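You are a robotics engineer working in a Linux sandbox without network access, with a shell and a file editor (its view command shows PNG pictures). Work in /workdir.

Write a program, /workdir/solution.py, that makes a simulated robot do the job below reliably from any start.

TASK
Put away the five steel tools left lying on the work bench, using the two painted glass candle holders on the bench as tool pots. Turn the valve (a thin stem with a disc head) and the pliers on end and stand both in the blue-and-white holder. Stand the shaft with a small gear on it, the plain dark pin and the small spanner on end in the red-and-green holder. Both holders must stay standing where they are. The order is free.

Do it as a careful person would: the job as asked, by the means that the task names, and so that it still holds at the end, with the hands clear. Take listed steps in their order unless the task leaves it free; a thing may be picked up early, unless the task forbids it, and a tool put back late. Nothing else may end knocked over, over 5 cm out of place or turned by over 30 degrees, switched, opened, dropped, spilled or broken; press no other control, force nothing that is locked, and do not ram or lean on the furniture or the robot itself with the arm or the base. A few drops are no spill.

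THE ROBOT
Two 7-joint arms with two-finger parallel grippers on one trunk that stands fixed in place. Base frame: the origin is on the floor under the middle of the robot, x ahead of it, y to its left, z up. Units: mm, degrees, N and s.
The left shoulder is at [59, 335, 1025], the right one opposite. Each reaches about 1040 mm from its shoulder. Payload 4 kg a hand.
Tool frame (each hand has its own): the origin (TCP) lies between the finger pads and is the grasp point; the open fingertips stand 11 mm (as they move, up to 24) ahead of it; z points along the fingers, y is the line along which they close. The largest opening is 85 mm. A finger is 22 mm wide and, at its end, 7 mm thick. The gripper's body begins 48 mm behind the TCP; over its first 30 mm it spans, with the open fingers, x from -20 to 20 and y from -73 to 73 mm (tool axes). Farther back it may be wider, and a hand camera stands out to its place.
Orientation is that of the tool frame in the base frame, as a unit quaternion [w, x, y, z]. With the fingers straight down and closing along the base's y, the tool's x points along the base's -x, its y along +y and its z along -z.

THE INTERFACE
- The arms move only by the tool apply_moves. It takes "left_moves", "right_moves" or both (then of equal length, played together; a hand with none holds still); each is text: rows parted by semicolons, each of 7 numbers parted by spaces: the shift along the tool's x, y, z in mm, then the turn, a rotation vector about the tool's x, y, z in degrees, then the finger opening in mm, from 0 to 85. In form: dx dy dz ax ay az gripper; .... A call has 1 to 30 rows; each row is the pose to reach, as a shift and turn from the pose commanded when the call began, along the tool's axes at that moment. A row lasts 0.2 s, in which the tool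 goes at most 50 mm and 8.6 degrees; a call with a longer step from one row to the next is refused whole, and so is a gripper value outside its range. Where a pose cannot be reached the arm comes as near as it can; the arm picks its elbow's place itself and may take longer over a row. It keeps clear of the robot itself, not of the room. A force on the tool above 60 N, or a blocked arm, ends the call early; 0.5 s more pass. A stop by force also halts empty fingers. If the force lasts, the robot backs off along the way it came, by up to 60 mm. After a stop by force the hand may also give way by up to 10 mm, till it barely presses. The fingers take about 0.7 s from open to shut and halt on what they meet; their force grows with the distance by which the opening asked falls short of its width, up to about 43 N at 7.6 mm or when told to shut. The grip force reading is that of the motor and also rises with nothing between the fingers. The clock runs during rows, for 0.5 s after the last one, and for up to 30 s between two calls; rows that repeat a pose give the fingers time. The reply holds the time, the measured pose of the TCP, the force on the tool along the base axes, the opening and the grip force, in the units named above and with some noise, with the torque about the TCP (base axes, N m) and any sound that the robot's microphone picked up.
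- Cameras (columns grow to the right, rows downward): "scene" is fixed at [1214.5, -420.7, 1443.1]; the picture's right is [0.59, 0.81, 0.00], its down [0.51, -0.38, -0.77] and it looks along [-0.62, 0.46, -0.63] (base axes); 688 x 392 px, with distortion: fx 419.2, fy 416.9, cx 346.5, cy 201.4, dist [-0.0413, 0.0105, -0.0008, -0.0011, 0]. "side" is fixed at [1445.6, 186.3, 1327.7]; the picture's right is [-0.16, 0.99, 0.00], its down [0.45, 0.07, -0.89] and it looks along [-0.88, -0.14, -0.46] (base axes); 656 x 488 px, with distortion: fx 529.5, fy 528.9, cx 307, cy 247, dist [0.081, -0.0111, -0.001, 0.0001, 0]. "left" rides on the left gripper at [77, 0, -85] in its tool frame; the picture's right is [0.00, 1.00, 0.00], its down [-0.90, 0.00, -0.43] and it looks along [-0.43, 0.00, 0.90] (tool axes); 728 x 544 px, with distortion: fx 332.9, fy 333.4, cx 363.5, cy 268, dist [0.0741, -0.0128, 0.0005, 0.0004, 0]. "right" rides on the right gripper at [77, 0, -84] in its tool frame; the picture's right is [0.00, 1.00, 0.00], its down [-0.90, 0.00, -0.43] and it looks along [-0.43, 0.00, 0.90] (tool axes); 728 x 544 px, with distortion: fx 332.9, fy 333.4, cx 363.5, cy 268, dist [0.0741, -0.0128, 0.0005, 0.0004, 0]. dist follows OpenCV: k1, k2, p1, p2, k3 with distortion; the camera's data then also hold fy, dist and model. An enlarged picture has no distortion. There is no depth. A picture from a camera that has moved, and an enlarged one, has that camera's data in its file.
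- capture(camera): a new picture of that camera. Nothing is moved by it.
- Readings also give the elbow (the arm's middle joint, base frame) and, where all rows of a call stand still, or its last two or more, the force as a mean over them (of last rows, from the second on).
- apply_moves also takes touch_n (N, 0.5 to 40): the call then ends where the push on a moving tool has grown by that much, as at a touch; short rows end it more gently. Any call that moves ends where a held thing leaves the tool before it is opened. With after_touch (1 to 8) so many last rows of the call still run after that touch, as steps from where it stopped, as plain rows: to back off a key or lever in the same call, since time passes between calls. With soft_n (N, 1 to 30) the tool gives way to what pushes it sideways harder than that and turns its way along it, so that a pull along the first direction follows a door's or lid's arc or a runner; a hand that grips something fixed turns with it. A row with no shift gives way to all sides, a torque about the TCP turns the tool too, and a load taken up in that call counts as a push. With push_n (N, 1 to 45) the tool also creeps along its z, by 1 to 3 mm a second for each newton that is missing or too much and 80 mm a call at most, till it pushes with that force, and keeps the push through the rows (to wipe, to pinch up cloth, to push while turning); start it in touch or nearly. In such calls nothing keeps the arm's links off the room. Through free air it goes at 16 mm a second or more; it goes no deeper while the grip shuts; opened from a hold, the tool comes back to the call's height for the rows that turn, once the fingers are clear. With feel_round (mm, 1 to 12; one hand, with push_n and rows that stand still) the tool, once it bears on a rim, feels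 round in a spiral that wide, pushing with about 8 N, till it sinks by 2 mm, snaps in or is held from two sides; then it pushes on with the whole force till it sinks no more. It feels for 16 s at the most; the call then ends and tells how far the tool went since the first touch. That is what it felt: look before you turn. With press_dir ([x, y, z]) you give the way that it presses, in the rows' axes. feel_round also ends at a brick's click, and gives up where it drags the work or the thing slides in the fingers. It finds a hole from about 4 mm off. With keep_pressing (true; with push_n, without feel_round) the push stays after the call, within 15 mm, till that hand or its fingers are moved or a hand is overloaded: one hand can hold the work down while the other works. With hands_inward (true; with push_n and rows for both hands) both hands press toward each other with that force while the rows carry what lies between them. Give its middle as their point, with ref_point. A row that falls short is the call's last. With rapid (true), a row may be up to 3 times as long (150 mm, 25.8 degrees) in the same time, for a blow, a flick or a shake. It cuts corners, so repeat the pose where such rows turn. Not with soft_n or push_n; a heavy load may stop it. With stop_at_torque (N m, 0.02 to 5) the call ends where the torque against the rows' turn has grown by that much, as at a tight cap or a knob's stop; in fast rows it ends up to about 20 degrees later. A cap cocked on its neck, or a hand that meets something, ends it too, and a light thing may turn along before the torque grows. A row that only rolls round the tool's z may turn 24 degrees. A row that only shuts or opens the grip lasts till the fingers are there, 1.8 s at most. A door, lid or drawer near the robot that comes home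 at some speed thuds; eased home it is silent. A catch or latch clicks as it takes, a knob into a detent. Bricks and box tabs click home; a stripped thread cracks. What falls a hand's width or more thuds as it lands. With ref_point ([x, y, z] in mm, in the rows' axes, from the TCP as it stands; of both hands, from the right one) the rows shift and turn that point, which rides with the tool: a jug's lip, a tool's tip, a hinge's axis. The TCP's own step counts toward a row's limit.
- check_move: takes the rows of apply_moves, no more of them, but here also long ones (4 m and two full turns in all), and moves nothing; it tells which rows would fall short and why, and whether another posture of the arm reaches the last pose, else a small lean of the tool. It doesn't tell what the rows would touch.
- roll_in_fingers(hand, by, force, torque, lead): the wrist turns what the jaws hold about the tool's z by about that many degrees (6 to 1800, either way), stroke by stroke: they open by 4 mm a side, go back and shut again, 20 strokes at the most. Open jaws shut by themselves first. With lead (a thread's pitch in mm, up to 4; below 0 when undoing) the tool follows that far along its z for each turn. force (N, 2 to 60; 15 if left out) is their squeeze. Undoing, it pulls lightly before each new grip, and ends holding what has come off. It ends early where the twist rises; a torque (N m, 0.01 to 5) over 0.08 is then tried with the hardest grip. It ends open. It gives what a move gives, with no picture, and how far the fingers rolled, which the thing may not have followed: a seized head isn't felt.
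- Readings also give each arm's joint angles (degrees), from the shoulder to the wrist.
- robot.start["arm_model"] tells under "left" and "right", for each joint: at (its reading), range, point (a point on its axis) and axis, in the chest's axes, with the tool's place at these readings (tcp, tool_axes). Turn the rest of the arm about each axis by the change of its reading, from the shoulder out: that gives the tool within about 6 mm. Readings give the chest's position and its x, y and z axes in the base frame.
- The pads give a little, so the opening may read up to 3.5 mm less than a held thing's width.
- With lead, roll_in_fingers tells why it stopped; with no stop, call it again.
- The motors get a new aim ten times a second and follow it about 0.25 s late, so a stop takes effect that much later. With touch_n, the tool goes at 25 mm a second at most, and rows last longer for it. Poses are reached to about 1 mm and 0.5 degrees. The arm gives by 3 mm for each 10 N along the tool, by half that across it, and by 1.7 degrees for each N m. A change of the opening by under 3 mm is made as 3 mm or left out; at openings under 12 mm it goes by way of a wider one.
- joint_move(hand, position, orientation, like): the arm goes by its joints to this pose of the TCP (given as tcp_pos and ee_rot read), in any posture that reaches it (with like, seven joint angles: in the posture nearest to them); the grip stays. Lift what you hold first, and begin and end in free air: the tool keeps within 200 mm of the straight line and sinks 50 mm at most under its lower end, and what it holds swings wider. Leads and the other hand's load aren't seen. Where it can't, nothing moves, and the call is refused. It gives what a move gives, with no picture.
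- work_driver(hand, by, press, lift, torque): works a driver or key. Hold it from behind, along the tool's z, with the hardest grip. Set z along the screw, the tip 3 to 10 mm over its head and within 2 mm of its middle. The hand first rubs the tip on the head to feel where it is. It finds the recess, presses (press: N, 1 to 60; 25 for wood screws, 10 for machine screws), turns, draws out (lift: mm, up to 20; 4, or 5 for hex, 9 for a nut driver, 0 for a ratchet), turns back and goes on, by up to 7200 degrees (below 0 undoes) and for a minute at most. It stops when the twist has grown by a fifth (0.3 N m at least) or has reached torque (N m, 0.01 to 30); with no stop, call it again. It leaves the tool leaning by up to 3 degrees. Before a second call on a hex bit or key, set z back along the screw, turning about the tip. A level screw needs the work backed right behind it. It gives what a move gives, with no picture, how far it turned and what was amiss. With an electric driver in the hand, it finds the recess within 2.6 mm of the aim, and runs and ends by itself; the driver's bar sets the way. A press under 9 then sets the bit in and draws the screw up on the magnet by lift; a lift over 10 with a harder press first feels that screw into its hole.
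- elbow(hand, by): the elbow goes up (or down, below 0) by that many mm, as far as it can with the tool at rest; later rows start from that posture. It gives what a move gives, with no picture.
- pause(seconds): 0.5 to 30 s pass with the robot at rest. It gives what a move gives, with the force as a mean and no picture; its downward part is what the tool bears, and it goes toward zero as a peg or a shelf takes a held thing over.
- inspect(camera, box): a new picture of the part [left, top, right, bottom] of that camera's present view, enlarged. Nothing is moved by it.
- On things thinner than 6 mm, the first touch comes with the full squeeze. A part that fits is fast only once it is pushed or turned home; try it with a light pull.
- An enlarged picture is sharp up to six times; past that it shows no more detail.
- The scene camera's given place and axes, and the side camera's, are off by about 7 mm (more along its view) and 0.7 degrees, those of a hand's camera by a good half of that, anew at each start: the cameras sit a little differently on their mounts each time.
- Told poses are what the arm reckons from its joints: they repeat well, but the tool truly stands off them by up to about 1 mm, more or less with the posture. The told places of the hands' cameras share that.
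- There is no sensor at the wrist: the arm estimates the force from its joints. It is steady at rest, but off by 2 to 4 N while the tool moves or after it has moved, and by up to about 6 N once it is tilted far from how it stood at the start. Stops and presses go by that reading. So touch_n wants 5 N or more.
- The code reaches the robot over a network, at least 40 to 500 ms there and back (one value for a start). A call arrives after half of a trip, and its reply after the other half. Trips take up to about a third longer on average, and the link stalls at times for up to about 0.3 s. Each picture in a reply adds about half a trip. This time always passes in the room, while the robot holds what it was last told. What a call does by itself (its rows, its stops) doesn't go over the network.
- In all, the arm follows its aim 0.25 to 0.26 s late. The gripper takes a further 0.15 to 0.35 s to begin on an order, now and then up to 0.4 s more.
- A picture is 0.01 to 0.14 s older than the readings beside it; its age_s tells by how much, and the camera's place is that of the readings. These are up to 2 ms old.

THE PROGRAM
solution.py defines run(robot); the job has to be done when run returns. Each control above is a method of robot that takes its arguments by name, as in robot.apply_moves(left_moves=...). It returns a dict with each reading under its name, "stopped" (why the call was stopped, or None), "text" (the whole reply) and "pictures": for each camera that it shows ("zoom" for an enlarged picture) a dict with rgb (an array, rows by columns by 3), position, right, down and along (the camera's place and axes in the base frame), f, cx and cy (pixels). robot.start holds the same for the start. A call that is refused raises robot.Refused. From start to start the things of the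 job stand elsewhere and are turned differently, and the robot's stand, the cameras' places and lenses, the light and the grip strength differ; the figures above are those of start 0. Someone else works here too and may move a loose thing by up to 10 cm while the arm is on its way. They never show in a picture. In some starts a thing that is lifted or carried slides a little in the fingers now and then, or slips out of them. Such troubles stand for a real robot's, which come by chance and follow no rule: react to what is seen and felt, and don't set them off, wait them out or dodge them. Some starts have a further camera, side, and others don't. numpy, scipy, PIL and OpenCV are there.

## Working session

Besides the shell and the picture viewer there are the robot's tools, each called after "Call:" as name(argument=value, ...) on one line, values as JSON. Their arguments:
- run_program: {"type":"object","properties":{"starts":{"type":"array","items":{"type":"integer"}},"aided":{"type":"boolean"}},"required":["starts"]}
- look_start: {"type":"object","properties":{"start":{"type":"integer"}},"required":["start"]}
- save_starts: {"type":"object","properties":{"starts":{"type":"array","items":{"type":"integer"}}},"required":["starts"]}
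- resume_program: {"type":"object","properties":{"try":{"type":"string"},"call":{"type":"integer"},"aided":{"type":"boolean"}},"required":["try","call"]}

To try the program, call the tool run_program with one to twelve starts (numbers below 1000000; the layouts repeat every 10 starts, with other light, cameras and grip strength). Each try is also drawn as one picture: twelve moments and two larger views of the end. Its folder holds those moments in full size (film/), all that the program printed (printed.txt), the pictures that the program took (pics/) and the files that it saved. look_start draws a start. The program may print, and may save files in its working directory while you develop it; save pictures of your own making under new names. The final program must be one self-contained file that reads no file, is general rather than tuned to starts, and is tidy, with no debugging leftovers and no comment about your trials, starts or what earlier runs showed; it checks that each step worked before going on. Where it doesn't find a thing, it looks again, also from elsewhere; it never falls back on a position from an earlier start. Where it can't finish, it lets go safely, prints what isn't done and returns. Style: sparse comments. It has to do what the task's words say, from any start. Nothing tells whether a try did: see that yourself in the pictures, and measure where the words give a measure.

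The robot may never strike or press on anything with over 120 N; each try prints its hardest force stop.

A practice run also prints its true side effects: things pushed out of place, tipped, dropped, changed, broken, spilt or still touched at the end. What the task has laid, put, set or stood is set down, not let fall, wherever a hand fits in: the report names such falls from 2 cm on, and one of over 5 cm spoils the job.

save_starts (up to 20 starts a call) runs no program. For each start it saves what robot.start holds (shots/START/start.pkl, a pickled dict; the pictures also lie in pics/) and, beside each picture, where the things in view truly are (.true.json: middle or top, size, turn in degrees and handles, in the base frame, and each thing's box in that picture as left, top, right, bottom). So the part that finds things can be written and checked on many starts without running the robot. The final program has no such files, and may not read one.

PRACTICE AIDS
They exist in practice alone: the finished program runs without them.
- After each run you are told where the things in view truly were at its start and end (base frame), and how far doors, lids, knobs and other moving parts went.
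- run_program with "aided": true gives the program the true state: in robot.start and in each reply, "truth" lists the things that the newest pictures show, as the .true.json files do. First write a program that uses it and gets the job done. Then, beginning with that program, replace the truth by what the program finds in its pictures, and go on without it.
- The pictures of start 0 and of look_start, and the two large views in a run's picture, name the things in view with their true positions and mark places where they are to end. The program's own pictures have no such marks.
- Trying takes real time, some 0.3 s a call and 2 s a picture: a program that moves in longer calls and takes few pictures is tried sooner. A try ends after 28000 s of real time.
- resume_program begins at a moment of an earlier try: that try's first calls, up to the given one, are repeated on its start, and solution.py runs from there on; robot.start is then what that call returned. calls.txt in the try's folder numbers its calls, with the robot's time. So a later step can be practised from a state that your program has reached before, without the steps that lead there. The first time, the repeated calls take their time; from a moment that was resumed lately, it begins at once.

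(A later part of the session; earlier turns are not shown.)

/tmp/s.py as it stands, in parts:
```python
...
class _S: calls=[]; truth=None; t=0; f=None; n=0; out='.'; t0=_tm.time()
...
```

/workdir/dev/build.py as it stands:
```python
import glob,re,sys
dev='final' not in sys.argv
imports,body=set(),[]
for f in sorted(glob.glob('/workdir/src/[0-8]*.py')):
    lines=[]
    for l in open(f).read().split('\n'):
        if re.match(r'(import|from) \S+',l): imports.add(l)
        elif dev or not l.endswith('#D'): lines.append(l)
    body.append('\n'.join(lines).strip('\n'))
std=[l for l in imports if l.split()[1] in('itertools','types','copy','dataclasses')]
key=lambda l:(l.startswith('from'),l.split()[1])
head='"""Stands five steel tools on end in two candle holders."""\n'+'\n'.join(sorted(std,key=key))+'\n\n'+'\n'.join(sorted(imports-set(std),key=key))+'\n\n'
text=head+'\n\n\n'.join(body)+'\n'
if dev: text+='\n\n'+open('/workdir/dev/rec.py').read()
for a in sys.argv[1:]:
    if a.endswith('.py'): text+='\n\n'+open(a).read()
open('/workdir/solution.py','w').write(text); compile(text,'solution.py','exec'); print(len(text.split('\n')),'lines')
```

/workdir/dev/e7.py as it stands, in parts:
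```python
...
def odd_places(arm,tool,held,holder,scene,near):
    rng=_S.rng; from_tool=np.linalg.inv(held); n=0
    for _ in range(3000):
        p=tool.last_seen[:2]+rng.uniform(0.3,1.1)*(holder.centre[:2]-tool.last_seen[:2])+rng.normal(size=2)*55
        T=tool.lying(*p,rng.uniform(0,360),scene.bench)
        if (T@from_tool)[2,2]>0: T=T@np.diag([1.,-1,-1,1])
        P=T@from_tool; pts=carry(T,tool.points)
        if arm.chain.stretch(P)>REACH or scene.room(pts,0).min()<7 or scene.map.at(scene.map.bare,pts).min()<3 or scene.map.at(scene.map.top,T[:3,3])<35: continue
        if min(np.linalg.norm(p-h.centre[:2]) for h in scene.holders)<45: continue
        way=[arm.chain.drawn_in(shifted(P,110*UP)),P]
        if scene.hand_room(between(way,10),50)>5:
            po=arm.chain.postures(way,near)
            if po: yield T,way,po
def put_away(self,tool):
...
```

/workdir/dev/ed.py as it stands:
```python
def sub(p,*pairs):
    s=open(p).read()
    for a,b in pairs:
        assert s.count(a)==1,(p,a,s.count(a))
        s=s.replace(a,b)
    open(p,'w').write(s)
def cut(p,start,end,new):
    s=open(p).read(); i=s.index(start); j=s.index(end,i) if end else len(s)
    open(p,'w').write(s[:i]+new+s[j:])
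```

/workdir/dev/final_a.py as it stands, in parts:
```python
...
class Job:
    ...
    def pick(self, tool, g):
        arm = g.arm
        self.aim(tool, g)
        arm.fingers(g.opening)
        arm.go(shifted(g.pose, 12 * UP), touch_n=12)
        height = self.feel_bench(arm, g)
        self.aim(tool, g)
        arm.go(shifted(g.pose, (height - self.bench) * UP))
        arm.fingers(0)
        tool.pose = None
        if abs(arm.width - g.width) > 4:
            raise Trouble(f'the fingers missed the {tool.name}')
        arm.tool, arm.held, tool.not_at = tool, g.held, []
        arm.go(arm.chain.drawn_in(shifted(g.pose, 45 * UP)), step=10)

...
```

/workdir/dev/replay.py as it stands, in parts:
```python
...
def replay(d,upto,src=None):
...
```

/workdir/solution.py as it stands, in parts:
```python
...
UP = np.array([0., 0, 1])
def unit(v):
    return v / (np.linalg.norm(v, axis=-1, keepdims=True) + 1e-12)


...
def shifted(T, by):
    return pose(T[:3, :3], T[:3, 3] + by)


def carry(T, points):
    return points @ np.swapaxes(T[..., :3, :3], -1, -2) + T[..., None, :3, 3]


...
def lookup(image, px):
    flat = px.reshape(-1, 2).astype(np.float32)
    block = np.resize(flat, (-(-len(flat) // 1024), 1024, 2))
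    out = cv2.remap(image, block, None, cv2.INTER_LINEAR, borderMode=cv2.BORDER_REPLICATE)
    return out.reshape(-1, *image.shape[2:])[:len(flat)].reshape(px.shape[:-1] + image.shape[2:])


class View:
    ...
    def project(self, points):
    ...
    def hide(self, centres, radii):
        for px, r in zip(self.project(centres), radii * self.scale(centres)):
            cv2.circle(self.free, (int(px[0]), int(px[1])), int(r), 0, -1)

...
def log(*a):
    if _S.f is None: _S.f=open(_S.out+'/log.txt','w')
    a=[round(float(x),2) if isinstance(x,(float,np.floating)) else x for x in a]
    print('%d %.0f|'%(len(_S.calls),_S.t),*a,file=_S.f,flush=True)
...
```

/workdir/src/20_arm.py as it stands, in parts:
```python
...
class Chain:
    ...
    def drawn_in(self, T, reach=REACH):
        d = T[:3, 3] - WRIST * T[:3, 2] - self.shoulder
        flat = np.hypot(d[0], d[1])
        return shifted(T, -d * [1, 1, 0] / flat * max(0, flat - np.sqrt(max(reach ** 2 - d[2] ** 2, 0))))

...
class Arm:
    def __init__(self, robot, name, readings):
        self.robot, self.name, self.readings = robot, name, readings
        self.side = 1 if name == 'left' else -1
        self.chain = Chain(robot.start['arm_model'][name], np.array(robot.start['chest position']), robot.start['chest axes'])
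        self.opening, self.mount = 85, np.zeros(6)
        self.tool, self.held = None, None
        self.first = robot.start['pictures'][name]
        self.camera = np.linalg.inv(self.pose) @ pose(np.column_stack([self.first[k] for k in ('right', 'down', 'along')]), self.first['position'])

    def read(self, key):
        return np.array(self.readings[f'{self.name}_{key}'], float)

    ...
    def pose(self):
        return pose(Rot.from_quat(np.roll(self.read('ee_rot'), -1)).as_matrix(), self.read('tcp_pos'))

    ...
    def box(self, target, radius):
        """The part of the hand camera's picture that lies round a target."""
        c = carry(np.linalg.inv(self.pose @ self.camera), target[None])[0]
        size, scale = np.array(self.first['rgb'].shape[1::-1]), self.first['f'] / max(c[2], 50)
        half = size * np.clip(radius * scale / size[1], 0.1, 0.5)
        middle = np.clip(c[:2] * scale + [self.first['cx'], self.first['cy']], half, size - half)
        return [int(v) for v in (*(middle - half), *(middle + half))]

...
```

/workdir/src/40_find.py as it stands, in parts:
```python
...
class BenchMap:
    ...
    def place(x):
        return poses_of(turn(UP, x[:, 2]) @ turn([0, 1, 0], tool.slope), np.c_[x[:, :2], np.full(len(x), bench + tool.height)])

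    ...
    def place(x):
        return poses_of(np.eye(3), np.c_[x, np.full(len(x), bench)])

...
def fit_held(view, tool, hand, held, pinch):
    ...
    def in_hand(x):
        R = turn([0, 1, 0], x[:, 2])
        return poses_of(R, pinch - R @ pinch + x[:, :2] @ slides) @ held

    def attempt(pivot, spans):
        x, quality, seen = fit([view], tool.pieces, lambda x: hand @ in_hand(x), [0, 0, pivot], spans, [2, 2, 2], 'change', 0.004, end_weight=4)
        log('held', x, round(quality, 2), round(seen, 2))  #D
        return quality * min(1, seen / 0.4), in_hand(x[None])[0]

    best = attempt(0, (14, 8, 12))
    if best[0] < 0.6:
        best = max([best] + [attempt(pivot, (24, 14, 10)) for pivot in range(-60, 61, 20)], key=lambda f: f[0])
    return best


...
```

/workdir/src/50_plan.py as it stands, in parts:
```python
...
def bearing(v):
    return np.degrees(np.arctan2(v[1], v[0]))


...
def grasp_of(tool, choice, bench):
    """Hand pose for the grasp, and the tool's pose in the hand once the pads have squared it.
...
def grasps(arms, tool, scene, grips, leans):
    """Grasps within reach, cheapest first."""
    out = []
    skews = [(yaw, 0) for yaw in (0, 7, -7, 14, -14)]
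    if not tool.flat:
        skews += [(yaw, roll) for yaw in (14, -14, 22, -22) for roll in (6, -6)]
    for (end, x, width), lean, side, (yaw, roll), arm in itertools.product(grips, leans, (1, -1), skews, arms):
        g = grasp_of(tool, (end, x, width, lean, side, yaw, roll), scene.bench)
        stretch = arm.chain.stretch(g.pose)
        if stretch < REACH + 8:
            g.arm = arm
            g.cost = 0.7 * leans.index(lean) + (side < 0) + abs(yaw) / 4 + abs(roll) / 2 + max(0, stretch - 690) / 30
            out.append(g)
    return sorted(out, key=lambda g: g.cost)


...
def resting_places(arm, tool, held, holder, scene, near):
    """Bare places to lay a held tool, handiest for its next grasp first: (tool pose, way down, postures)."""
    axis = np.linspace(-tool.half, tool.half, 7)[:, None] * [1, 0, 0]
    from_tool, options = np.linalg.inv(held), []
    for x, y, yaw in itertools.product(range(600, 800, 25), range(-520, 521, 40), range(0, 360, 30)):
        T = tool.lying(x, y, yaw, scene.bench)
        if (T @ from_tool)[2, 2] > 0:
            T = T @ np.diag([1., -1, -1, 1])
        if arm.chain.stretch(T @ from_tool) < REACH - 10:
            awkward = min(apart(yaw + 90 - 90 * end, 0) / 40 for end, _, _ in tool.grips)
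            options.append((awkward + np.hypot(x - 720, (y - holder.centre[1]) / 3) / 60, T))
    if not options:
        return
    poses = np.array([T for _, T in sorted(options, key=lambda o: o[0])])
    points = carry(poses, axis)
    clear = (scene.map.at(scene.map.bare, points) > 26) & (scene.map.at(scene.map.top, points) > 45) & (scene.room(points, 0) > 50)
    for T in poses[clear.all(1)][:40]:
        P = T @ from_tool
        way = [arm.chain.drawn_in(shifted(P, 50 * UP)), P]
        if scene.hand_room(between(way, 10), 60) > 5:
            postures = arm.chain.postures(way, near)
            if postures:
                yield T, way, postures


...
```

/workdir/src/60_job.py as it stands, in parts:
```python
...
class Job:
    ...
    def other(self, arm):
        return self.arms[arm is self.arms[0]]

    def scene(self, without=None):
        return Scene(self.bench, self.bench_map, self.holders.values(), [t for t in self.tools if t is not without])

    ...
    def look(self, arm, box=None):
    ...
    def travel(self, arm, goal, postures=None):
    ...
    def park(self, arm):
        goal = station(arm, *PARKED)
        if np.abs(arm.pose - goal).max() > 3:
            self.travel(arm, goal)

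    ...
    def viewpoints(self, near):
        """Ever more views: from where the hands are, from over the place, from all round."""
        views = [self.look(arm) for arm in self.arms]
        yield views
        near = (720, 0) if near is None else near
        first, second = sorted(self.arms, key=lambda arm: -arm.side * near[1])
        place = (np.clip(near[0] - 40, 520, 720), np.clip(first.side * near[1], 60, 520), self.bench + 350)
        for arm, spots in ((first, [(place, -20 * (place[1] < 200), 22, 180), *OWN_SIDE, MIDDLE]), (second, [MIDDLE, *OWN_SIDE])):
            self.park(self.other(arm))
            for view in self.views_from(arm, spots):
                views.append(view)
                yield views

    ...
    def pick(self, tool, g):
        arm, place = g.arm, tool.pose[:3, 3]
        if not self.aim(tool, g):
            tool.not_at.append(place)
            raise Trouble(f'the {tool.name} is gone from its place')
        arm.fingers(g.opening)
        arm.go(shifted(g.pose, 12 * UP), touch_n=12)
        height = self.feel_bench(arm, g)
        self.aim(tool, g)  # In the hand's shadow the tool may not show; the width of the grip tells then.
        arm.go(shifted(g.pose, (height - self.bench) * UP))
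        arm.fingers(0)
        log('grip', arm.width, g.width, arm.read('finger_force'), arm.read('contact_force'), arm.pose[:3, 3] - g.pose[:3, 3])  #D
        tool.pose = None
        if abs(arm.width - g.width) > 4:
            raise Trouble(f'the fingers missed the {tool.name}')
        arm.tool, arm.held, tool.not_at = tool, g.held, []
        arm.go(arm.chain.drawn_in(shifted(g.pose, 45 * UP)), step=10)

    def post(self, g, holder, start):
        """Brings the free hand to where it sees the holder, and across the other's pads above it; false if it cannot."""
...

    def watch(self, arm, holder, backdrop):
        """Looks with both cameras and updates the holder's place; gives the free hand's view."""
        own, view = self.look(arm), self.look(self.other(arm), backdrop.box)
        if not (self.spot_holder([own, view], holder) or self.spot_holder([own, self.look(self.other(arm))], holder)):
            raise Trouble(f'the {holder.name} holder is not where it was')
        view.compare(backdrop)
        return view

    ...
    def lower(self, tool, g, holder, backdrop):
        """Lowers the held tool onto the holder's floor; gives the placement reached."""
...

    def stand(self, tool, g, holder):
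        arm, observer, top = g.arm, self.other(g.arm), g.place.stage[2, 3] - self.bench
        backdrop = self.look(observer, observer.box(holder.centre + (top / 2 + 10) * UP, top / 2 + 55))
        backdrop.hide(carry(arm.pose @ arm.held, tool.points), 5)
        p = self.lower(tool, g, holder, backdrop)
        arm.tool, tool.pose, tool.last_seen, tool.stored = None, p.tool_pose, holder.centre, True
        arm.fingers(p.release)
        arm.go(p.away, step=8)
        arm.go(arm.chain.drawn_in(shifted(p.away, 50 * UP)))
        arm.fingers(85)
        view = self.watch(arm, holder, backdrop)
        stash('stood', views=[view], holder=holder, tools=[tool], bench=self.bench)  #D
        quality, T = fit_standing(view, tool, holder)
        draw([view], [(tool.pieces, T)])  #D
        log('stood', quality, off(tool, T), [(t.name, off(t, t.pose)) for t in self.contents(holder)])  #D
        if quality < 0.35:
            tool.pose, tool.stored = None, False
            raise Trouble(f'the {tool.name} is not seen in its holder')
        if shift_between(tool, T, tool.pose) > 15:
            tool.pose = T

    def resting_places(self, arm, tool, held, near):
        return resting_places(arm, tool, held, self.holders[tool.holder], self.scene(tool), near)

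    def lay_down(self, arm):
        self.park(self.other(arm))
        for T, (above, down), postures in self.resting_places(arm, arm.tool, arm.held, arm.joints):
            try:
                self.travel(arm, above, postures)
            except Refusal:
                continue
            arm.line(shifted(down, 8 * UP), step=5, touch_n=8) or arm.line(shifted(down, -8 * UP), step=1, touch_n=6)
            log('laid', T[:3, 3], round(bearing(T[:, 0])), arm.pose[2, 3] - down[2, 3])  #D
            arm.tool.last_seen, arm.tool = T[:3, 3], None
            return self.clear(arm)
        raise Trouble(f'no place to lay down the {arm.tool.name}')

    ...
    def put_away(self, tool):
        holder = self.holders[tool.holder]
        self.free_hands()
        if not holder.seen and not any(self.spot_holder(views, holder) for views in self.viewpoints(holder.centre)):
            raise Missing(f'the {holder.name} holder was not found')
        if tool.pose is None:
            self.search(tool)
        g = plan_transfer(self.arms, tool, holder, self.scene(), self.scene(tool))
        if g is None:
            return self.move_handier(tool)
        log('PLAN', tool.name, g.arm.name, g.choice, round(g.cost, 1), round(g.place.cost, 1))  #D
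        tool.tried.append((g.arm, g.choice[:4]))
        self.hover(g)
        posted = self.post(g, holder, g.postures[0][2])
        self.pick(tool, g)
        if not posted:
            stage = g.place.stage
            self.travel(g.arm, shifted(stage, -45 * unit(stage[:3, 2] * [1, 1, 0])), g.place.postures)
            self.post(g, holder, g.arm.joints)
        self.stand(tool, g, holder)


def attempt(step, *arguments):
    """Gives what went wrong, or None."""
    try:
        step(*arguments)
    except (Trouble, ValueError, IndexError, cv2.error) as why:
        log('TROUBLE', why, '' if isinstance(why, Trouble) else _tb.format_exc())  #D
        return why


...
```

```bash
cd /workdir && for f in runs/01[4-9]*/log.txt runs/02*/log.txt; do awk -v f=$f '/PLAN /{p=$4" "$5; n=0} /\| held /{ if(n==0) print $NF, $(NF-1), f, p, $1; n++}' $f; done | sort -n | awk '{a[NR]=$0} END{print NR; for(i=1;i<=25;i++) print a[i]; print a[int(NR/2)]}'; for f in runs/01[4-9]*/log.txt runs/02*/log.txt; do awk -v f=$f '/PLAN /{p=$4" "$5; n=0} /\| standing /{ if(n==0) print $NF, $(NF-1), f, p, $1; n++}' $f; done | sort -n | awk '{a[NR]=$0} END{print NR; for(i=1;i<=15;i++) print a[i]; print a[int(NR/2)]}'; cat dev/replay.py
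```

```text
217
0.0 0.0 runs/021_start152/log.txt pin right 130
0.09 0.98 runs/021_start154/log.txt pair of 286
0.13 0.97 runs/021_start150/log.txt pair of 284
0.26 0.9 runs/021_start150/log.txt pair of 320
0.27 0.99 runs/017_start140/log.txt pliers left 191
0.36 0.94 runs/021_start153/log.txt pair of 350
0.37 0.96 runs/021_start155/log.txt pair of 284
0.37 0.97 runs/017_start129/log.txt pliers left 182
0.38 0.97 runs/021_start154/log.txt valve left 223
0.4 0.96 runs/017_start128/log.txt spanner right 38
0.41 0.97 runs/017_start141/log.txt spanner right 38
0.41 0.97 runs/021_start151/log.txt spanner right 59
0.41 0.99 runs/021_start156/log.txt pin right 116
0.44 0.93 runs/014_start110/log.txt pliers left 296
0.46 0.92 runs/019_start204/log.txt spanner right 39
0.5 0.97 runs/014_start117/log.txt spanner right 40
0.5 0.97 runs/017_start127/log.txt valve left 154
0.52 0.93 runs/017_start142/log.txt spanner right 42
0.52 0.97 runs/014_start114/log.txt pliers left 238
0.54 0.93 runs/019_start205/log.txt pair of 181
0.54 0.95 runs/015_start124/log.txt pliers left 220
0.55 0.94 runs/021_start150/log.txt valve left 226
0.55 0.95 runs/014_start113/log.txt pliers left 192
0.55 0.96 runs/015_start123/log.txt pliers left 199
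0.55 0.96 runs/015_start137/log.txt valve left 151
0.75 0.96 runs/017_start143/log.txt pin right 79
215
np.float64(0.35))] np.float64(0.44), runs/014_start118/log.txt valve left 207
np.float64(0.36))] np.float64(0.18), runs/014_start112/log.txt spanner right 54
np.float64(0.36))] np.float64(0.45), runs/014_start111/log.txt valve left 162
np.float64(0.37))] np.float64(0.58), runs/014_start115/log.txt valve left 168
np.float64(0.38))] np.float64(0.47), runs/014_start117/log.txt valve left 166
np.float64(0.4))] np.float64(0.53), runs/014_start110/log.txt valve left 226
np.float64(0.4))] np.float64(0.58), runs/014_start119/log.txt valve left 177
np.float64(0.41))] np.float64(0.49), runs/014_start114/log.txt valve left 192
np.float64(0.41))] np.float64(0.58), runs/014_start112/log.txt valve left 205
np.float64(0.41))] np.float64(0.58), runs/014_start113/log.txt valve left 174
np.float64(0.42))] np.float64(0.53), runs/014_start116/log.txt valve left 242
np.float64(0.52))] np.float64(0.66), runs/014_start116/log.txt gear shaft 206
np.float64(0.54))] np.float64(0.77), runs/014_start115/log.txt gear shaft 130
np.float64(0.55))] np.float64(0.65), runs/014_start112/log.txt pin right 131
np.float64(0.56))] np.float64(0.63), runs/014_start117/log.txt pin right 93
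0.58 0.94 runs/021_start156/log.txt gear shaft 190
"""replay(run_dir, upto): runs that try's own solution.py on its recorded replies; gives its globals and the Job."""
import pickle,sys,os,gc
class Stop(BaseException): pass
class Fake:
    class Refused(Exception): pass
    def __init__(s,d,upto):
        s.start,s.calls=pickle.load(open(d+'/calls.pkl','rb')); s.i=0; s.upto=upto
    def __getattr__(s,name):
        def call(**k):
            if s.i>=min(s.upto,len(s.calls)): raise Stop
            n,kk,r=s.calls[s.i]; s.i+=1
            if n!=name: print('DIVERGED at',s.i,n,name); raise Stop
            if isinstance(r,str): raise s.Refused(r)
            return r
        return call
def replay(d,upto,src=None):
    G={}; exec(compile(open(src or d+'/solution.py').read(),'solution.py','exec'),G)
    os.makedirs('/tmp/rp',exist_ok=True); G['_S'].out='/tmp/rp'
    frames={}
    try: G['_run'](G['_Rec'](Fake(d,upto)))
    except Stop:
        tb=sys.exc_info()[2]
        while tb: frames[tb.tb_frame.f_code.co_name]=dict(tb.tb_frame.f_locals); tb=tb.tb_next
    return G,frames
```

```bash
cd /workdir && cat > /tmp/p.py <<'E'
exec(open('dev/ed.py').read())
sub('src/60_job.py',
('''    def stand(self, tool, g, holder):
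        arm, observer, top = g.arm, self.other(g.arm), g.place.stage[2, 3] - self.bench
        backdrop = self.look(observer, observer.box(holder.centre + (top / 2 + 10) * UP, top / 2 + 55))
        backdrop.hide(carry(arm.pose @ arm.held, tool.points), 5)
        p = self.lower(tool, g, holder, backdrop)
''','''    def backdrop(self, tool, g, holder):
        """The free hand's view of the holder before the tool comes, and the share of the tool's way that it shows."""
        observer, top = self.other(g.arm), g.place.stage[2, 3] - self.bench
        view = self.look(observer, observer.box(holder.centre + (top / 2 + 10) * UP, top / 2 + 55))
        view.hide(carry(g.arm.pose @ g.held, tool.points), 5)
        way = carry(np.array([g.place.stage, g.place.way[0]]) @ g.held, tool.points)
        log('backdrop', lookup(view.free, view.project(way)).mean(1))  #D
        return view, lookup(view.free, view.project(way)).mean()

    def stand(self, tool, g, holder, backdrop):
        arm, p = g.arm, self.lower(tool, g, holder, backdrop)
'''),
('''        if not posted:
            stage = g.place.stage
            self.travel(g.arm, shifted(stage, -45 * unit(stage[:3, 2] * [1, 1, 0])), g.place.postures)
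            self.post(g, holder, g.arm.joints)
        self.stand(tool, g, holder)
''','''        backdrop, shown = self.backdrop(tool, g, holder) if posted else (None, 0)
        if shown < 0.6:
            stage = g.place.stage
            self.travel(g.arm, shifted(stage, -45 * unit(stage[:3, 2] * [1, 1, 0])), g.place.postures)
            if not posted:
                self.post(g, holder, g.arm.joints)
            backdrop, _ = self.backdrop(tool, g, holder)
        self.stand(tool, g, holder, backdrop)
'''),
('''        arm.tool, arm.held, tool.not_at = tool, g.held, []
''','''        arm.tool, arm.held, arm.taken_at, tool.not_at = tool, g.held, g.pose, []
'''),
('''        self.park(self.other(arm))
        for T, (above, down), postures in self.resting_places(arm, arm.tool, arm.held, arm.joints):
''','''        """Lays the held tool on a handy place, or else where it was taken."""
        self.park(self.other(arm))
        back = [arm.chain.drawn_in(shifted(arm.taken_at, 100 * UP)), arm.taken_at]
        for (above, down), postures in itertools.chain(self.resting_places(arm, arm.tool, arm.held, arm.joints),
                                                       [(back, arm.chain.postures(back, arm.joints))]):
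'''),
('''            log('laid', T[:3, 3], round(bearing(T[:, 0])), arm.pose[2, 3] - down[2, 3])  #D
            arm.tool.last_seen, arm.tool = T[:3, 3], None
''','''            log('laid', (down @ arm.held)[:3, 3], round(bearing((down @ arm.held)[:, 0])), arm.pose[2, 3] - down[2, 3])  #D
            arm.tool.last_seen, arm.tool = (down @ arm.held)[:3, 3], None
'''))
sub('src/20_arm.py',('self.tool, self.held = None, None','self.tool, self.held, self.taken_at = None, None, None'))
sub('src/50_plan.py',('first: (tool pose, way down, postures)','first: (way down, postures)'),
('yield T, way, postures','yield way, postures'),
('''        g = grasp_of(tool, (end, x, width, lean, side, yaw, roll), scene.bench)
''','''        if yaw and width > 20:  # The pads would not square a round head.
            continue
        g = grasp_of(tool, (end, x, width, lean, side, yaw, roll), scene.bench)
'''))
sub('src/40_find.py',
('''        return quality * min(1, seen / 0.4), in_hand(x[None])[0]

    best = attempt(0, (14, 8, 12))
    if best[0] < 0.6:
        best = max([best] + [attempt(pivot, (24, 14, 10)) for pivot in range(-60, 61, 20)], key=lambda f: f[0])
    return best
''','''        return quality * min(1, seen / 0.4), in_hand(x[None])[0], seen

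    best = attempt(0, (14, 8, 12))
    if best[0] < 0.6 and best[2] > 0.3:
        best = max([best] + [attempt(pivot, (24, 14, 10)) for pivot in range(-60, 61, 20)], key=lambda f: f[0])
    return best[:2]
'''))
sub('dev/e7.py',('yield T,way,po','yield way,po'))
E
python3 /tmp/p.py && python3 dev/build.py dev/e7.py && cat > /tmp/q.py <<'E'
import sys; sys.path.insert(0,'dev')
from replay import *
import glob,re
for d,n in (('runs/021_start152',127),('runs/021_start150',290),('runs/021_start154',290)):
    G,fr=replay(d,n,'solution.py')
    G['_S'].f.flush()
    print(d,[l for l in open('/tmp/rp/log.txt') if 'backdrop' in l], list(fr)[-4:])
E
python3 /tmp/q.py
```

```text
1558 lines
runs/021_start152 ['60 162| backdrop [1. 1.]\n', '125 318| backdrop [0. 0.]\n'] ['put_away', 'travel', 'swing', 'call']
DIVERGED at 225 capture inspect
runs/021_start150 ['42 104| backdrop [1. 1.]\n', '100 209| backdrop [1. 1.]\n', '162 324| backdrop [1. 1.]\n', '221 429| backdrop [0.6 0.2]\n'] ['backdrop', 'look', 'picture', 'call']
DIVERGED at 44 capture joint_move
runs/021_start154 [] ['hover', 'travel', 'swing', 'call']
```

```bash
cd /workdir && cat > /tmp/p.py <<'E'
exec(open('dev/ed.py').read())
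sub('src/60_job.py',
('''        arm, p = g.arm, self.lower(tool, g, holder, backdrop)
''','''        arm = g.arm
        p = self.lower(tool, g, holder, backdrop)
'''),
('''        return why
''','''        print(f'Setback: {why}.')
        return why
'''))
E
python3 /tmp/p.py && cp dev/e7.py dev/e8.py && cat >> dev/e8.py <<'E'
# practice only: the first lay-down of the valve finds no place, so it goes back where it was taken
_lay=Job.lay_down
def lay_down(self,arm):
    global resting_places
    if arm.tool.name=='valve' and not hasattr(_S,'once'):
        _S.once=1; was=resting_places; resting_places=lambda *a: iter(())
        try: return _lay(self,arm)
        finally: resting_places=was
    return _lay(self,arm)
Job.lay_down=lay_down
E
python3 dev/build.py dev/e8.py && python3 /tmp/q.py 2>&1 | head -2
```

```text
1570 lines
runs/021_start152 ['60 162| backdrop [1. 1.]\n', '125 318| backdrop [0. 0.]\n'] ['put_away', 'travel', 'swing', 'call']
Setback: the fingers did not come down on the bench.
```

Call:
run_program(starts=[150,152,154,158,159,161,163,166], aided=true)

```text
start 150: the program ran to its end; ended at 559 s after 307 calls; force stops 0; side effects: none; picture: runs/022_start150/film.png
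truly, at the start (base frame, mm): engine valve middle [822.0, 153.0, 810.0], turned 32.0 degrees; candle holder top [706.0, 33.0, 806.0], turned 123.0 degrees; pinion shaft middle [714.0, 300.0, 812.0], turned -90.0 degrees; candle holder top [834.0, -175.0, 806.0], turned -142.0 degrees; steel drift pin middle [783.0, -300.0, 805.0], turned -90.0 degrees; old spanner middle [721.0, -200.0, 802.0], turned -90.0 degrees; pair of pliers middle [752.0, 423.0, 804.0], turned -90.0 degrees; painted candle holder middle [706.0, 33.0, 837.0], turned -175.0 degrees; pliers handle middle [738.0, 415.0, 805.0], turned to -0.0 degrees (shut 0.0, open 28.0)
truly, at the end (base frame, mm): engine valve middle [700.0, 34.0, 860.0], turned -152.0 degrees; candle holder top [707.0, 33.0, 806.0], turned 123.0 degrees; pinion shaft middle [813.0, -175.0, 862.0], turned 77.0 degrees; candle holder top [834.0, -175.0, 806.0], turned -142.0 degrees; steel drift pin middle [857.0, -185.0, 853.0], turned 82.0 degrees; old spanner middle [846.0, -150.0, 855.0], turned 155.0 degrees; pair of pliers middle [732.0, 29.0, 884.0], turned 85.0 degrees
truly, parts that move: pliers handle turns from 0 (shut) to 28 (open) degrees: -0 at the start, -0 to -0 on the way, 0 at the end; brown fob key ring turns from -120 (shut) to 120 (open) degrees: -0.1 at the start, -0.1 to -0.1 on the way, -0.1 at the end; tag drawer slides from 0 (shut) to 320 (open) mm: 0 at the start, 0 to 0 on the way, 0 at the end; burnisher switch turns from 0 (shut) to 60 (open) degrees: 0 at the start, 0 to 0 on the way, 0 at the end; press lever turns from 0 (shut) to 63 (open) degrees: -0 at the start, -0 to -0 on the way, -0 at the end; burnishing wheel turns from 0 (shut) to 360 (open) degrees: -0 at the start, -0 to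 -0 on the way, -0 at the end; strap drawer slides from 0 (shut) to 320 (open) mm: 0 at the start, 0 to 0 on the way, 0 at the end; tool drawer slides from 0 (shut) to 320 (open) mm: 0 at the start, 0 to 0 on the way, 0 at the end
Setback: the fingers missed the spanner.

start 152: the program ran to its end; ended at 730 s after 332 calls; force stops 0; side effects: none; picture: runs/022_start152/film.png
truly, at the start (base frame, mm): engine valve middle [722.0, 104.0, 810.0], turned 32.0 degrees; candle holder top [633.0, -45.0, 806.0], turned -123.0 degrees; pinion shaft middle [614.0, 250.0, 812.0], turned -90.0 degrees; candle holder top [733.0, -266.0, 806.0], turned -125.0 degrees; steel drift pin middle [683.0, -350.0, 805.0], turned -90.0 degrees; old spanner middle [621.0, -250.0, 802.0], turned -90.0 degrees; pair of pliers middle [652.0, 373.0, 804.0], turned -90.0 degrees; painted candle holder middle [633.0, -45.0, 837.0], turned -60.0 degrees; pliers handle middle [638.0, 365.0, 805.0], turned to -0.0 degrees (shut 0.0, open 28.0); painted candle holder middle [733.0, -266.0, 837.0], turned -55.0 degrees
truly, at the end (base frame, mm): engine valve middle [625.0, -44.0, 860.0], turned -174.0 degrees; candle holder top [634.0, -45.0, 806.0], turned -124.0 degrees; pinion shaft middle [713.0, -268.0, 862.0], turned -41.0 degrees; candle holder top [733.0, -266.0, 806.0], turned -124.0 degrees; steel drift pin middle [749.0, -245.0, 853.0], turned -52.0 degrees; old spanner middle [757.0, -281.0, 855.0], turned 54.0 degrees; pair of pliers middle [657.0, -57.0, 884.0], turned 75.0 degrees; painted candle holder middle [733.0, -266.0, 837.0], turned -55.0 degrees; pliers handle middle [660.0, -49.0, 898.0], turned to 0.3 degrees (shut 0.0, open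 28.0)
truly, parts that move: pliers handle turns from 0 (shut) to 28 (open) degrees: -0 at the start, -0 to 0.3 on the way, 0.3 at the end; press lever turns from 0 (shut) to 63 (open) degrees: -0 at the start, -0 to -0 on the way, -0 at the end; burnishing wheel turns from 0 (shut) to 360 (open) degrees: -0 at the start, -0 to -0 on the way, -0 at the end; burnisher switch turns from 0 (shut) to 60 (open) degrees: 0 at the start, 0 to 0 on the way, 0 at the end; press ram slides from 0 (shut) to 30 (open) mm: 0 at the start, 0 to 0 on the way, 0 at the end; brown fob key ring turns from -120 (shut) to 120 (open) degrees: -0.1 at the start, -0.1 to -0.1 on the way, -0.1 at the end; brown fob rivet slides from 0 (shut) to 3 (open) mm: 0 at the start, 0 to 0 on the way, 0 at the end; teal fob key ring turns from -120 (shut) to 120 (open) degrees: -0.1 at the start, -0.1 to -0.1 on the way, -0.1 at the end

start 154: the program ran to its end; ended at 598 s after 315 calls; force stops 0; side effects: none; picture: runs/022_start154/film.png
truly, at the start (base frame, mm): engine valve middle [772.0, 104.0, 810.0], turned 32.0 degrees; candle holder top [634.0, -25.0, 806.0], turned 169.0 degrees; pinion shaft middle [664.0, 250.0, 812.0], turned -90.0 degrees; candle holder top [797.0, -91.0, 806.0], turned -87.0 degrees; steel drift pin middle [733.0, -350.0, 805.0], turned -90.0 degrees; old spanner middle [671.0, -250.0, 802.0], turned -90.0 degrees; pair of pliers middle [702.0, 373.0, 804.0], turned -90.0 degrees; painted candle holder middle [634.0, -25.0, 837.0], turned -129.0 degrees; pliers handle middle [688.0, 365.0, 805.0], turned to -0.0 degrees (shut 0.0, open 28.0)
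truly, at the end (base frame, mm): engine valve middle [628.0, -25.0, 860.0], turned -172.0 degrees; candle holder top [634.0, -25.0, 806.0], turned 169.0 degrees; pinion shaft middle [777.0, -93.0, 862.0], turned 50.0 degrees; candle holder top [797.0, -91.0, 806.0], turned -87.0 degrees; steel drift pin middle [817.0, -105.0, 853.0], turned 68.0 degrees; old spanner middle [807.0, -65.0, 855.0], turned 157.0 degrees; pair of pliers middle [659.0, -35.0, 884.0], turned 74.0 degrees
truly, parts that move: pliers handle turns from 0 (shut) to 28 (open) degrees: -0 at the start, -0 to 0.2 on the way, 0.2 at the end; tag drawer slides from 0 (shut) to 320 (open) mm: 0 at the start, 0 to 0 on the way, 0 at the end; brown fob key ring turns from -120 (shut) to 120 (open) degrees: -0.1 at the start, -0.1 to -0.1 on the way, -0.1 at the end; press lever turns from 0 (shut) to 63 (open) degrees: -0 at the start, -0 to -0 on the way, -0 at the end; burnishing wheel turns from 0 (shut) to 360 (open) degrees: -0 at the start, -0 to -0 on the way, -0 at the end; burnisher switch turns from 0 (shut) to 60 (open) degrees: 0 at the start, 0 to 0 on the way, 0 at the end; brown fob rivet slides from 0 (shut) to 3 (open) mm: 0 at the start, 0 to 0 on the way, 0 at the end; teal fob rivet slides from 0 (shut) to 3 (open) mm: 0 at the start, 0 to 0 on the way, 0 at the end

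start 158: the program ran to its end; ended at 694 s after 330 calls; force stops 0; side effects: none; picture: runs/022_start158/film.png
truly, at the start (base frame, mm): engine valve middle [772.0, 104.0, 810.0], turned 32.0 degrees; candle holder top [687.0, -41.0, 806.0], turned -112.0 degrees; pinion shaft middle [664.0, 250.0, 812.0], turned -90.0 degrees; candle holder top [793.0, -247.0, 806.0], turned 108.0 degrees; steel drift pin middle [733.0, -350.0, 805.0], turned -90.0 degrees; old spanner middle [671.0, -250.0, 802.0], turned -90.0 degrees; pair of pliers middle [702.0, 373.0, 804.0], turned -90.0 degrees; painted candle holder middle [687.0, -41.0, 837.0], turned -49.0 degrees; pliers handle middle [688.0, 365.0, 805.0], turned to -0.0 degrees (shut 0.0, open 28.0)
truly, at the end (base frame, mm): engine valve middle [678.0, -39.0, 860.0], turned -172.0 degrees; candle holder top [687.0, -41.0, 806.0], turned -111.0 degrees; pinion shaft middle [772.0, -247.0, 862.0], turned 118.0 degrees; candle holder top [793.0, -247.0, 806.0], turned 108.0 degrees; steel drift pin middle [813.0, -262.0, 852.0], turned 59.0 degrees; old spanner middle [805.0, -221.0, 855.0], turned -25.0 degrees; pair of pliers middle [711.0, -52.0, 884.0], turned 75.0 degrees; painted candle holder middle [793.0, -247.0, 837.0], turned 178.0 degrees
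truly, parts that move: pliers handle turns from 0 (shut) to 28 (open) degrees: -0 at the start, -0 to 0.2 on the way, 0.2 at the end; tag drawer slides from 0 (shut) to 320 (open) mm: 0 at the start, 0 to 0 on the way, 0 at the end; brown fob key ring turns from -120 (shut) to 120 (open) degrees: -0.1 at the start, -0.1 to -0.1 on the way, -0.1 at the end; press lever turns from 0 (shut) to 63 (open) degrees: -0 at the start, -0 to -0 on the way, -0 at the end; burnishing wheel turns from 0 (shut) to 360 (open) degrees: -0 at the start, -0 to -0 on the way, -0 at the end; burnisher switch turns from 0 (shut) to 60 (open) degrees: 0 at the start, 0 to 0 on the way, 0 at the end; teal fob key ring turns from -120 (shut) to 120 (open) degrees: -0.1 at the start, -0.1 to -0.1 on the way, -0.1 at the end; strap drawer slides from 0 (shut) to 320 (open) mm: 0 at the start, 0 to 0 on the way, 0 at the end
Setback: the right arm was stopped (stopped (left hand): the held thing left the tool; the commanded pose is now the measured one).
Setback: the gear shaft slipped.

start 159: the program ran to its end; ended at 620 s after 324 calls; force stops 0; side effects: none; picture: runs/022_start159/film.png
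truly, at the start (base frame, mm): engine valve middle [772.0, 154.0, 810.0], turned 32.0 degrees; candle holder top [658.0, 59.0, 806.0], turned 27.0 degrees; pinion shaft middle [664.0, 300.0, 812.0], turned -90.0 degrees; candle holder top [781.0, -92.0, 806.0], turned 146.0 degrees; steel drift pin middle [733.0, -300.0, 805.0], turned -90.0 degrees; old spanner middle [671.0, -200.0, 802.0], turned -90.0 degrees; pair of pliers middle [702.0, 423.0, 804.0], turned -90.0 degrees; painted candle holder middle [658.0, 59.0, 837.0], turned 89.0 degrees; painted candle holder middle [781.0, -92.0, 837.0], turned -144.0 degrees; pliers handle middle [688.0, 415.0, 805.0], turned to -0.0 degrees (shut 0.0, open 28.0)
truly, at the end (base frame, mm): engine valve middle [651.0, 59.0, 860.0], turned -172.0 degrees; candle holder top [659.0, 58.0, 806.0], turned 28.0 degrees; pinion shaft middle [760.0, -92.0, 862.0], turned 140.0 degrees; candle holder top [781.0, -92.0, 806.0], turned 146.0 degrees; steel drift pin middle [792.0, -69.0, 853.0], turned 138.0 degrees; old spanner middle [804.0, -109.0, 855.0], turned -126.0 degrees; pair of pliers middle [680.0, 49.0, 884.0], turned 75.0 degrees; pliers handle middle [681.0, 57.0, 898.0], turned to 0.0 degrees (shut 0.0, open 28.0)
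truly, parts that move: pliers handle turns from 0 (shut) to 28 (open) degrees: -0 at the start, -0 to -0 on the way, 0 at the end; brown fob key ring turns from -120 (shut) to 120 (open) degrees: -0.1 at the start, -0.1 to -0.1 on the way, -0.1 at the end; brown fob rivet slides from 0 (shut) to 3 (open) mm: 0 at the start, 0 to 0 on the way, 0 at the end; burnisher switch turns from 0 (shut) to 60 (open) degrees: 0 at the start, 0 to 0 on the way, 0 at the end; press lever turns from 0 (shut) to 63 (open) degrees: -0 at the start, -0 to -0 on the way, -0 at the end; strap drawer slides from 0 (shut) to 320 (open) mm: 0 at the start, 0 to 0 on the way, 0 at the end; teal fob key ring turns from -120 (shut) to 120 (open) degrees: -0.1 at the start, -0.1 to -0.1 on the way, -0.1 at the end; teal fob rivet slides from 0 (shut) to 3 (open) mm: 0 at the start, 0 to 0 on the way, 0 at the end

start 161: the program ran to its end; ended at 612 s after 313 calls; force stops 0; side effects: none; picture: runs/022_start161/film.png
truly, at the start (base frame, mm): engine valve middle [822.0, 103.0, 810.0], turned 32.0 degrees; candle holder top [773.0, -92.0, 806.0], turned -179.0 degrees; pinion shaft middle [714.0, 250.0, 812.0], turned -90.0 degrees; candle holder top [846.0, -234.0, 806.0], turned -128.0 degrees; steel drift pin middle [783.0, -350.0, 805.0], turned -90.0 degrees; old spanner middle [721.0, -250.0, 802.0], turned -90.0 degrees; pair of pliers middle [752.0, 373.0, 804.0], turned -90.0 degrees; painted candle holder middle [773.0, -92.0, 837.0], turned -117.0 degrees; painted candle holder middle [846.0, -234.0, 837.0], turned -58.0 degrees
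truly, at the end (base frame, mm): engine valve middle [768.0, -92.0, 860.0], turned -172.0 degrees; candle holder top [774.0, -92.0, 806.0], turned -179.0 degrees; pinion shaft middle [840.0, -237.0, 850.0], turned 135.0 degrees; candle holder top [846.0, -233.0, 806.0], turned -129.0 degrees; steel drift pin middle [856.0, -211.0, 853.0], turned 141.0 degrees; old spanner middle [868.0, -250.0, 855.0], turned 54.0 degrees; pair of pliers middle [798.0, -103.0, 884.0], turned 75.0 degrees
truly, parts that move: pliers handle turns from 0 (shut) to 28 (open) degrees: -0 at the start, -0 to 0.1 on the way, 0.1 at the end; tag drawer slides from 0 (shut) to 320 (open) mm: 0 at the start, 0 to 0 on the way, 0 at the end; press lever turns from 0 (shut) to 63 (open) degrees: -0 at the start, -0 to -0 on the way, -0 at the end; burnisher switch turns from 0 (shut) to 60 (open) degrees: 0 at the start, 0 to 0 on the way, 0 at the end; brown fob key ring turns from -120 (shut) to 120 (open) degrees: -0.1 at the start, -0.1 to -0.1 on the way, -0.1 at the end; strap drawer slides from 0 (shut) to 320 (open) mm: 0 at the start, 0 to 0 on the way, 0 at the end; teal fob rivet slides from 0 (shut) to 3 (open) mm: 0 at the start, 0 to 0 on the way, 0 at the end; burnishing wheel turns from 0 (shut) to 360 (open) degrees: -0 at the start, -0 to -0 on the way, -0 at the end

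start 163: the program ran to its end; ended at 642 s after 317 calls; force stops 0; side effects: none; picture: runs/022_start163/film.png
truly, at the start (base frame, mm): engine valve middle [772.0, 154.0, 810.0], turned 32.0 degrees; candle holder top [642.0, 28.0, 806.0], turned -87.0 degrees; pinion shaft middle [664.0, 300.0, 812.0], turned -90.0 degrees; candle holder top [794.0, -161.0, 806.0], turned 53.0 degrees; steel drift pin middle [733.0, -300.0, 805.0], turned -90.0 degrees; old spanner middle [671.0, -200.0, 802.0], turned -90.0 degrees; pair of pliers middle [702.0, 423.0, 804.0], turned -90.0 degrees; painted candle holder middle [642.0, 28.0, 837.0], turned -25.0 degrees; painted candle holder middle [794.0, -161.0, 837.0], turned 122.0 degrees; pliers handle middle [688.0, 415.0, 805.0], turned to -0.0 degrees (shut 0.0, open 28.0)
truly, at the end (base frame, mm): engine valve middle [636.0, 27.0, 860.0], turned -174.0 degrees; candle holder top [643.0, 28.0, 806.0], turned -89.0 degrees; pinion shaft middle [773.0, -162.0, 862.0], turned 40.0 degrees; candle holder top [793.0, -160.0, 806.0], turned 50.0 degrees; steel drift pin middle [797.0, -164.0, 844.0], turned -2.0 degrees; old spanner middle [815.0, -179.0, 855.0], turned -128.0 degrees; pair of pliers middle [669.0, 20.0, 884.0], turned 85.0 degrees
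truly, parts that move: pliers handle turns from 0 (shut) to 28 (open) degrees: -0 at the start, -0 to 0.1 on the way, 0.1 at the end; brown fob key ring turns from -120 (shut) to 120 (open) degrees: -0.1 at the start, -0.1 to -0.1 on the way, -0.1 at the end; brown fob rivet slides from 0 (shut) to 3 (open) mm: 0 at the start, 0 to 0 on the way, 0 at the end; burnisher switch turns from 0 (shut) to 60 (open) degrees: 0 at the start, 0 to 0 on the way, 0 at the end; press lever turns from 0 (shut) to 63 (open) degrees: -0 at the start, -0 to -0 on the way, -0 at the end; strap drawer slides from 0 (shut) to 320 (open) mm: 0 at the start, 0 to 0 on the way, 0 at the end; teal fob rivet slides from 0 (shut) to 3 (open) mm: 0 at the start, 0 to 0 on the way, 0 at the end; press ram slides from 0 (shut) to 30 (open) mm: 0 at the start, 0 to 0 on the way, 0 at the end

start 166: the program ran to its end; ended at 645 s after 333 calls; force stops 0; side effects: none; picture: runs/022_start166/film.png
truly, at the start (base frame, mm): engine valve middle [772.0, 104.0, 810.0], turned 32.0 degrees; candle holder top [676.0, 6.0, 806.0], turned -136.0 degrees; pinion shaft middle [664.0, 250.0, 812.0], turned -90.0 degrees; candle holder top [770.0, -137.0, 806.0], turned 39.0 degrees; steel drift pin middle [733.0, -350.0, 805.0], turned -90.0 degrees; old spanner middle [671.0, -250.0, 802.0], turned -90.0 degrees; pair of pliers middle [702.0, 373.0, 804.0], turned -90.0 degrees; painted candle holder middle [770.0, -137.0, 837.0], turned 108.0 degrees; painted candle holder middle [676.0, 6.0, 837.0], turned -74.0 degrees; pliers handle middle [688.0, 365.0, 805.0], turned to -0.0 degrees (shut 0.0, open 28.0)
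truly, at the end (base frame, mm): engine valve middle [669.0, 6.0, 860.0], turned -172.0 degrees; candle holder top [676.0, 6.0, 806.0], turned -136.0 degrees; pinion shaft middle [749.0, -138.0, 862.0], turned -156.0 degrees; candle holder top [770.0, -137.0, 806.0], turned 40.0 degrees; steel drift pin middle [793.0, -147.0, 853.0], turned 79.0 degrees; old spanner middle [782.0, -112.0, 855.0], turned 155.0 degrees; pair of pliers middle [701.0, -5.0, 884.0], turned 74.0 degrees
truly, parts that move: pliers handle turns from 0 (shut) to 28 (open) degrees: -0 at the start, -0 to 0.1 on the way, 0.1 at the end; tag drawer slides from 0 (shut) to 320 (open) mm: 0 at the start, 0 to 0 on the way, 0 at the end; brown fob key ring turns from -120 (shut) to 120 (open) degrees: -0.1 at the start, -0.1 to -0.1 on the way, -0.1 at the end; press lever turns from 0 (shut) to 63 (open) degrees: -0 at the start, -0 to -0 on the way, -0 at the end; burnishing wheel turns from 0 (shut) to 360 (open) degrees: -0 at the start, -0 to -0 on the way, -0 at the end; burnisher switch turns from 0 (shut) to 60 (open) degrees: 0 at the start, 0 to 0 on the way, 0 at the end; teal fob key ring turns from -120 (shut) to 120 (open) degrees: -0.1 at the start, -0.1 to -0.1 on the way, -0.1 at the end; teal fob rivet slides from 0 (shut) to 3 (open) mm: 0 at the start, 0 to 0 on the way, 0 at the end
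Setback: the gear shaft slipped.
Setback: the gear shaft slipped.
```

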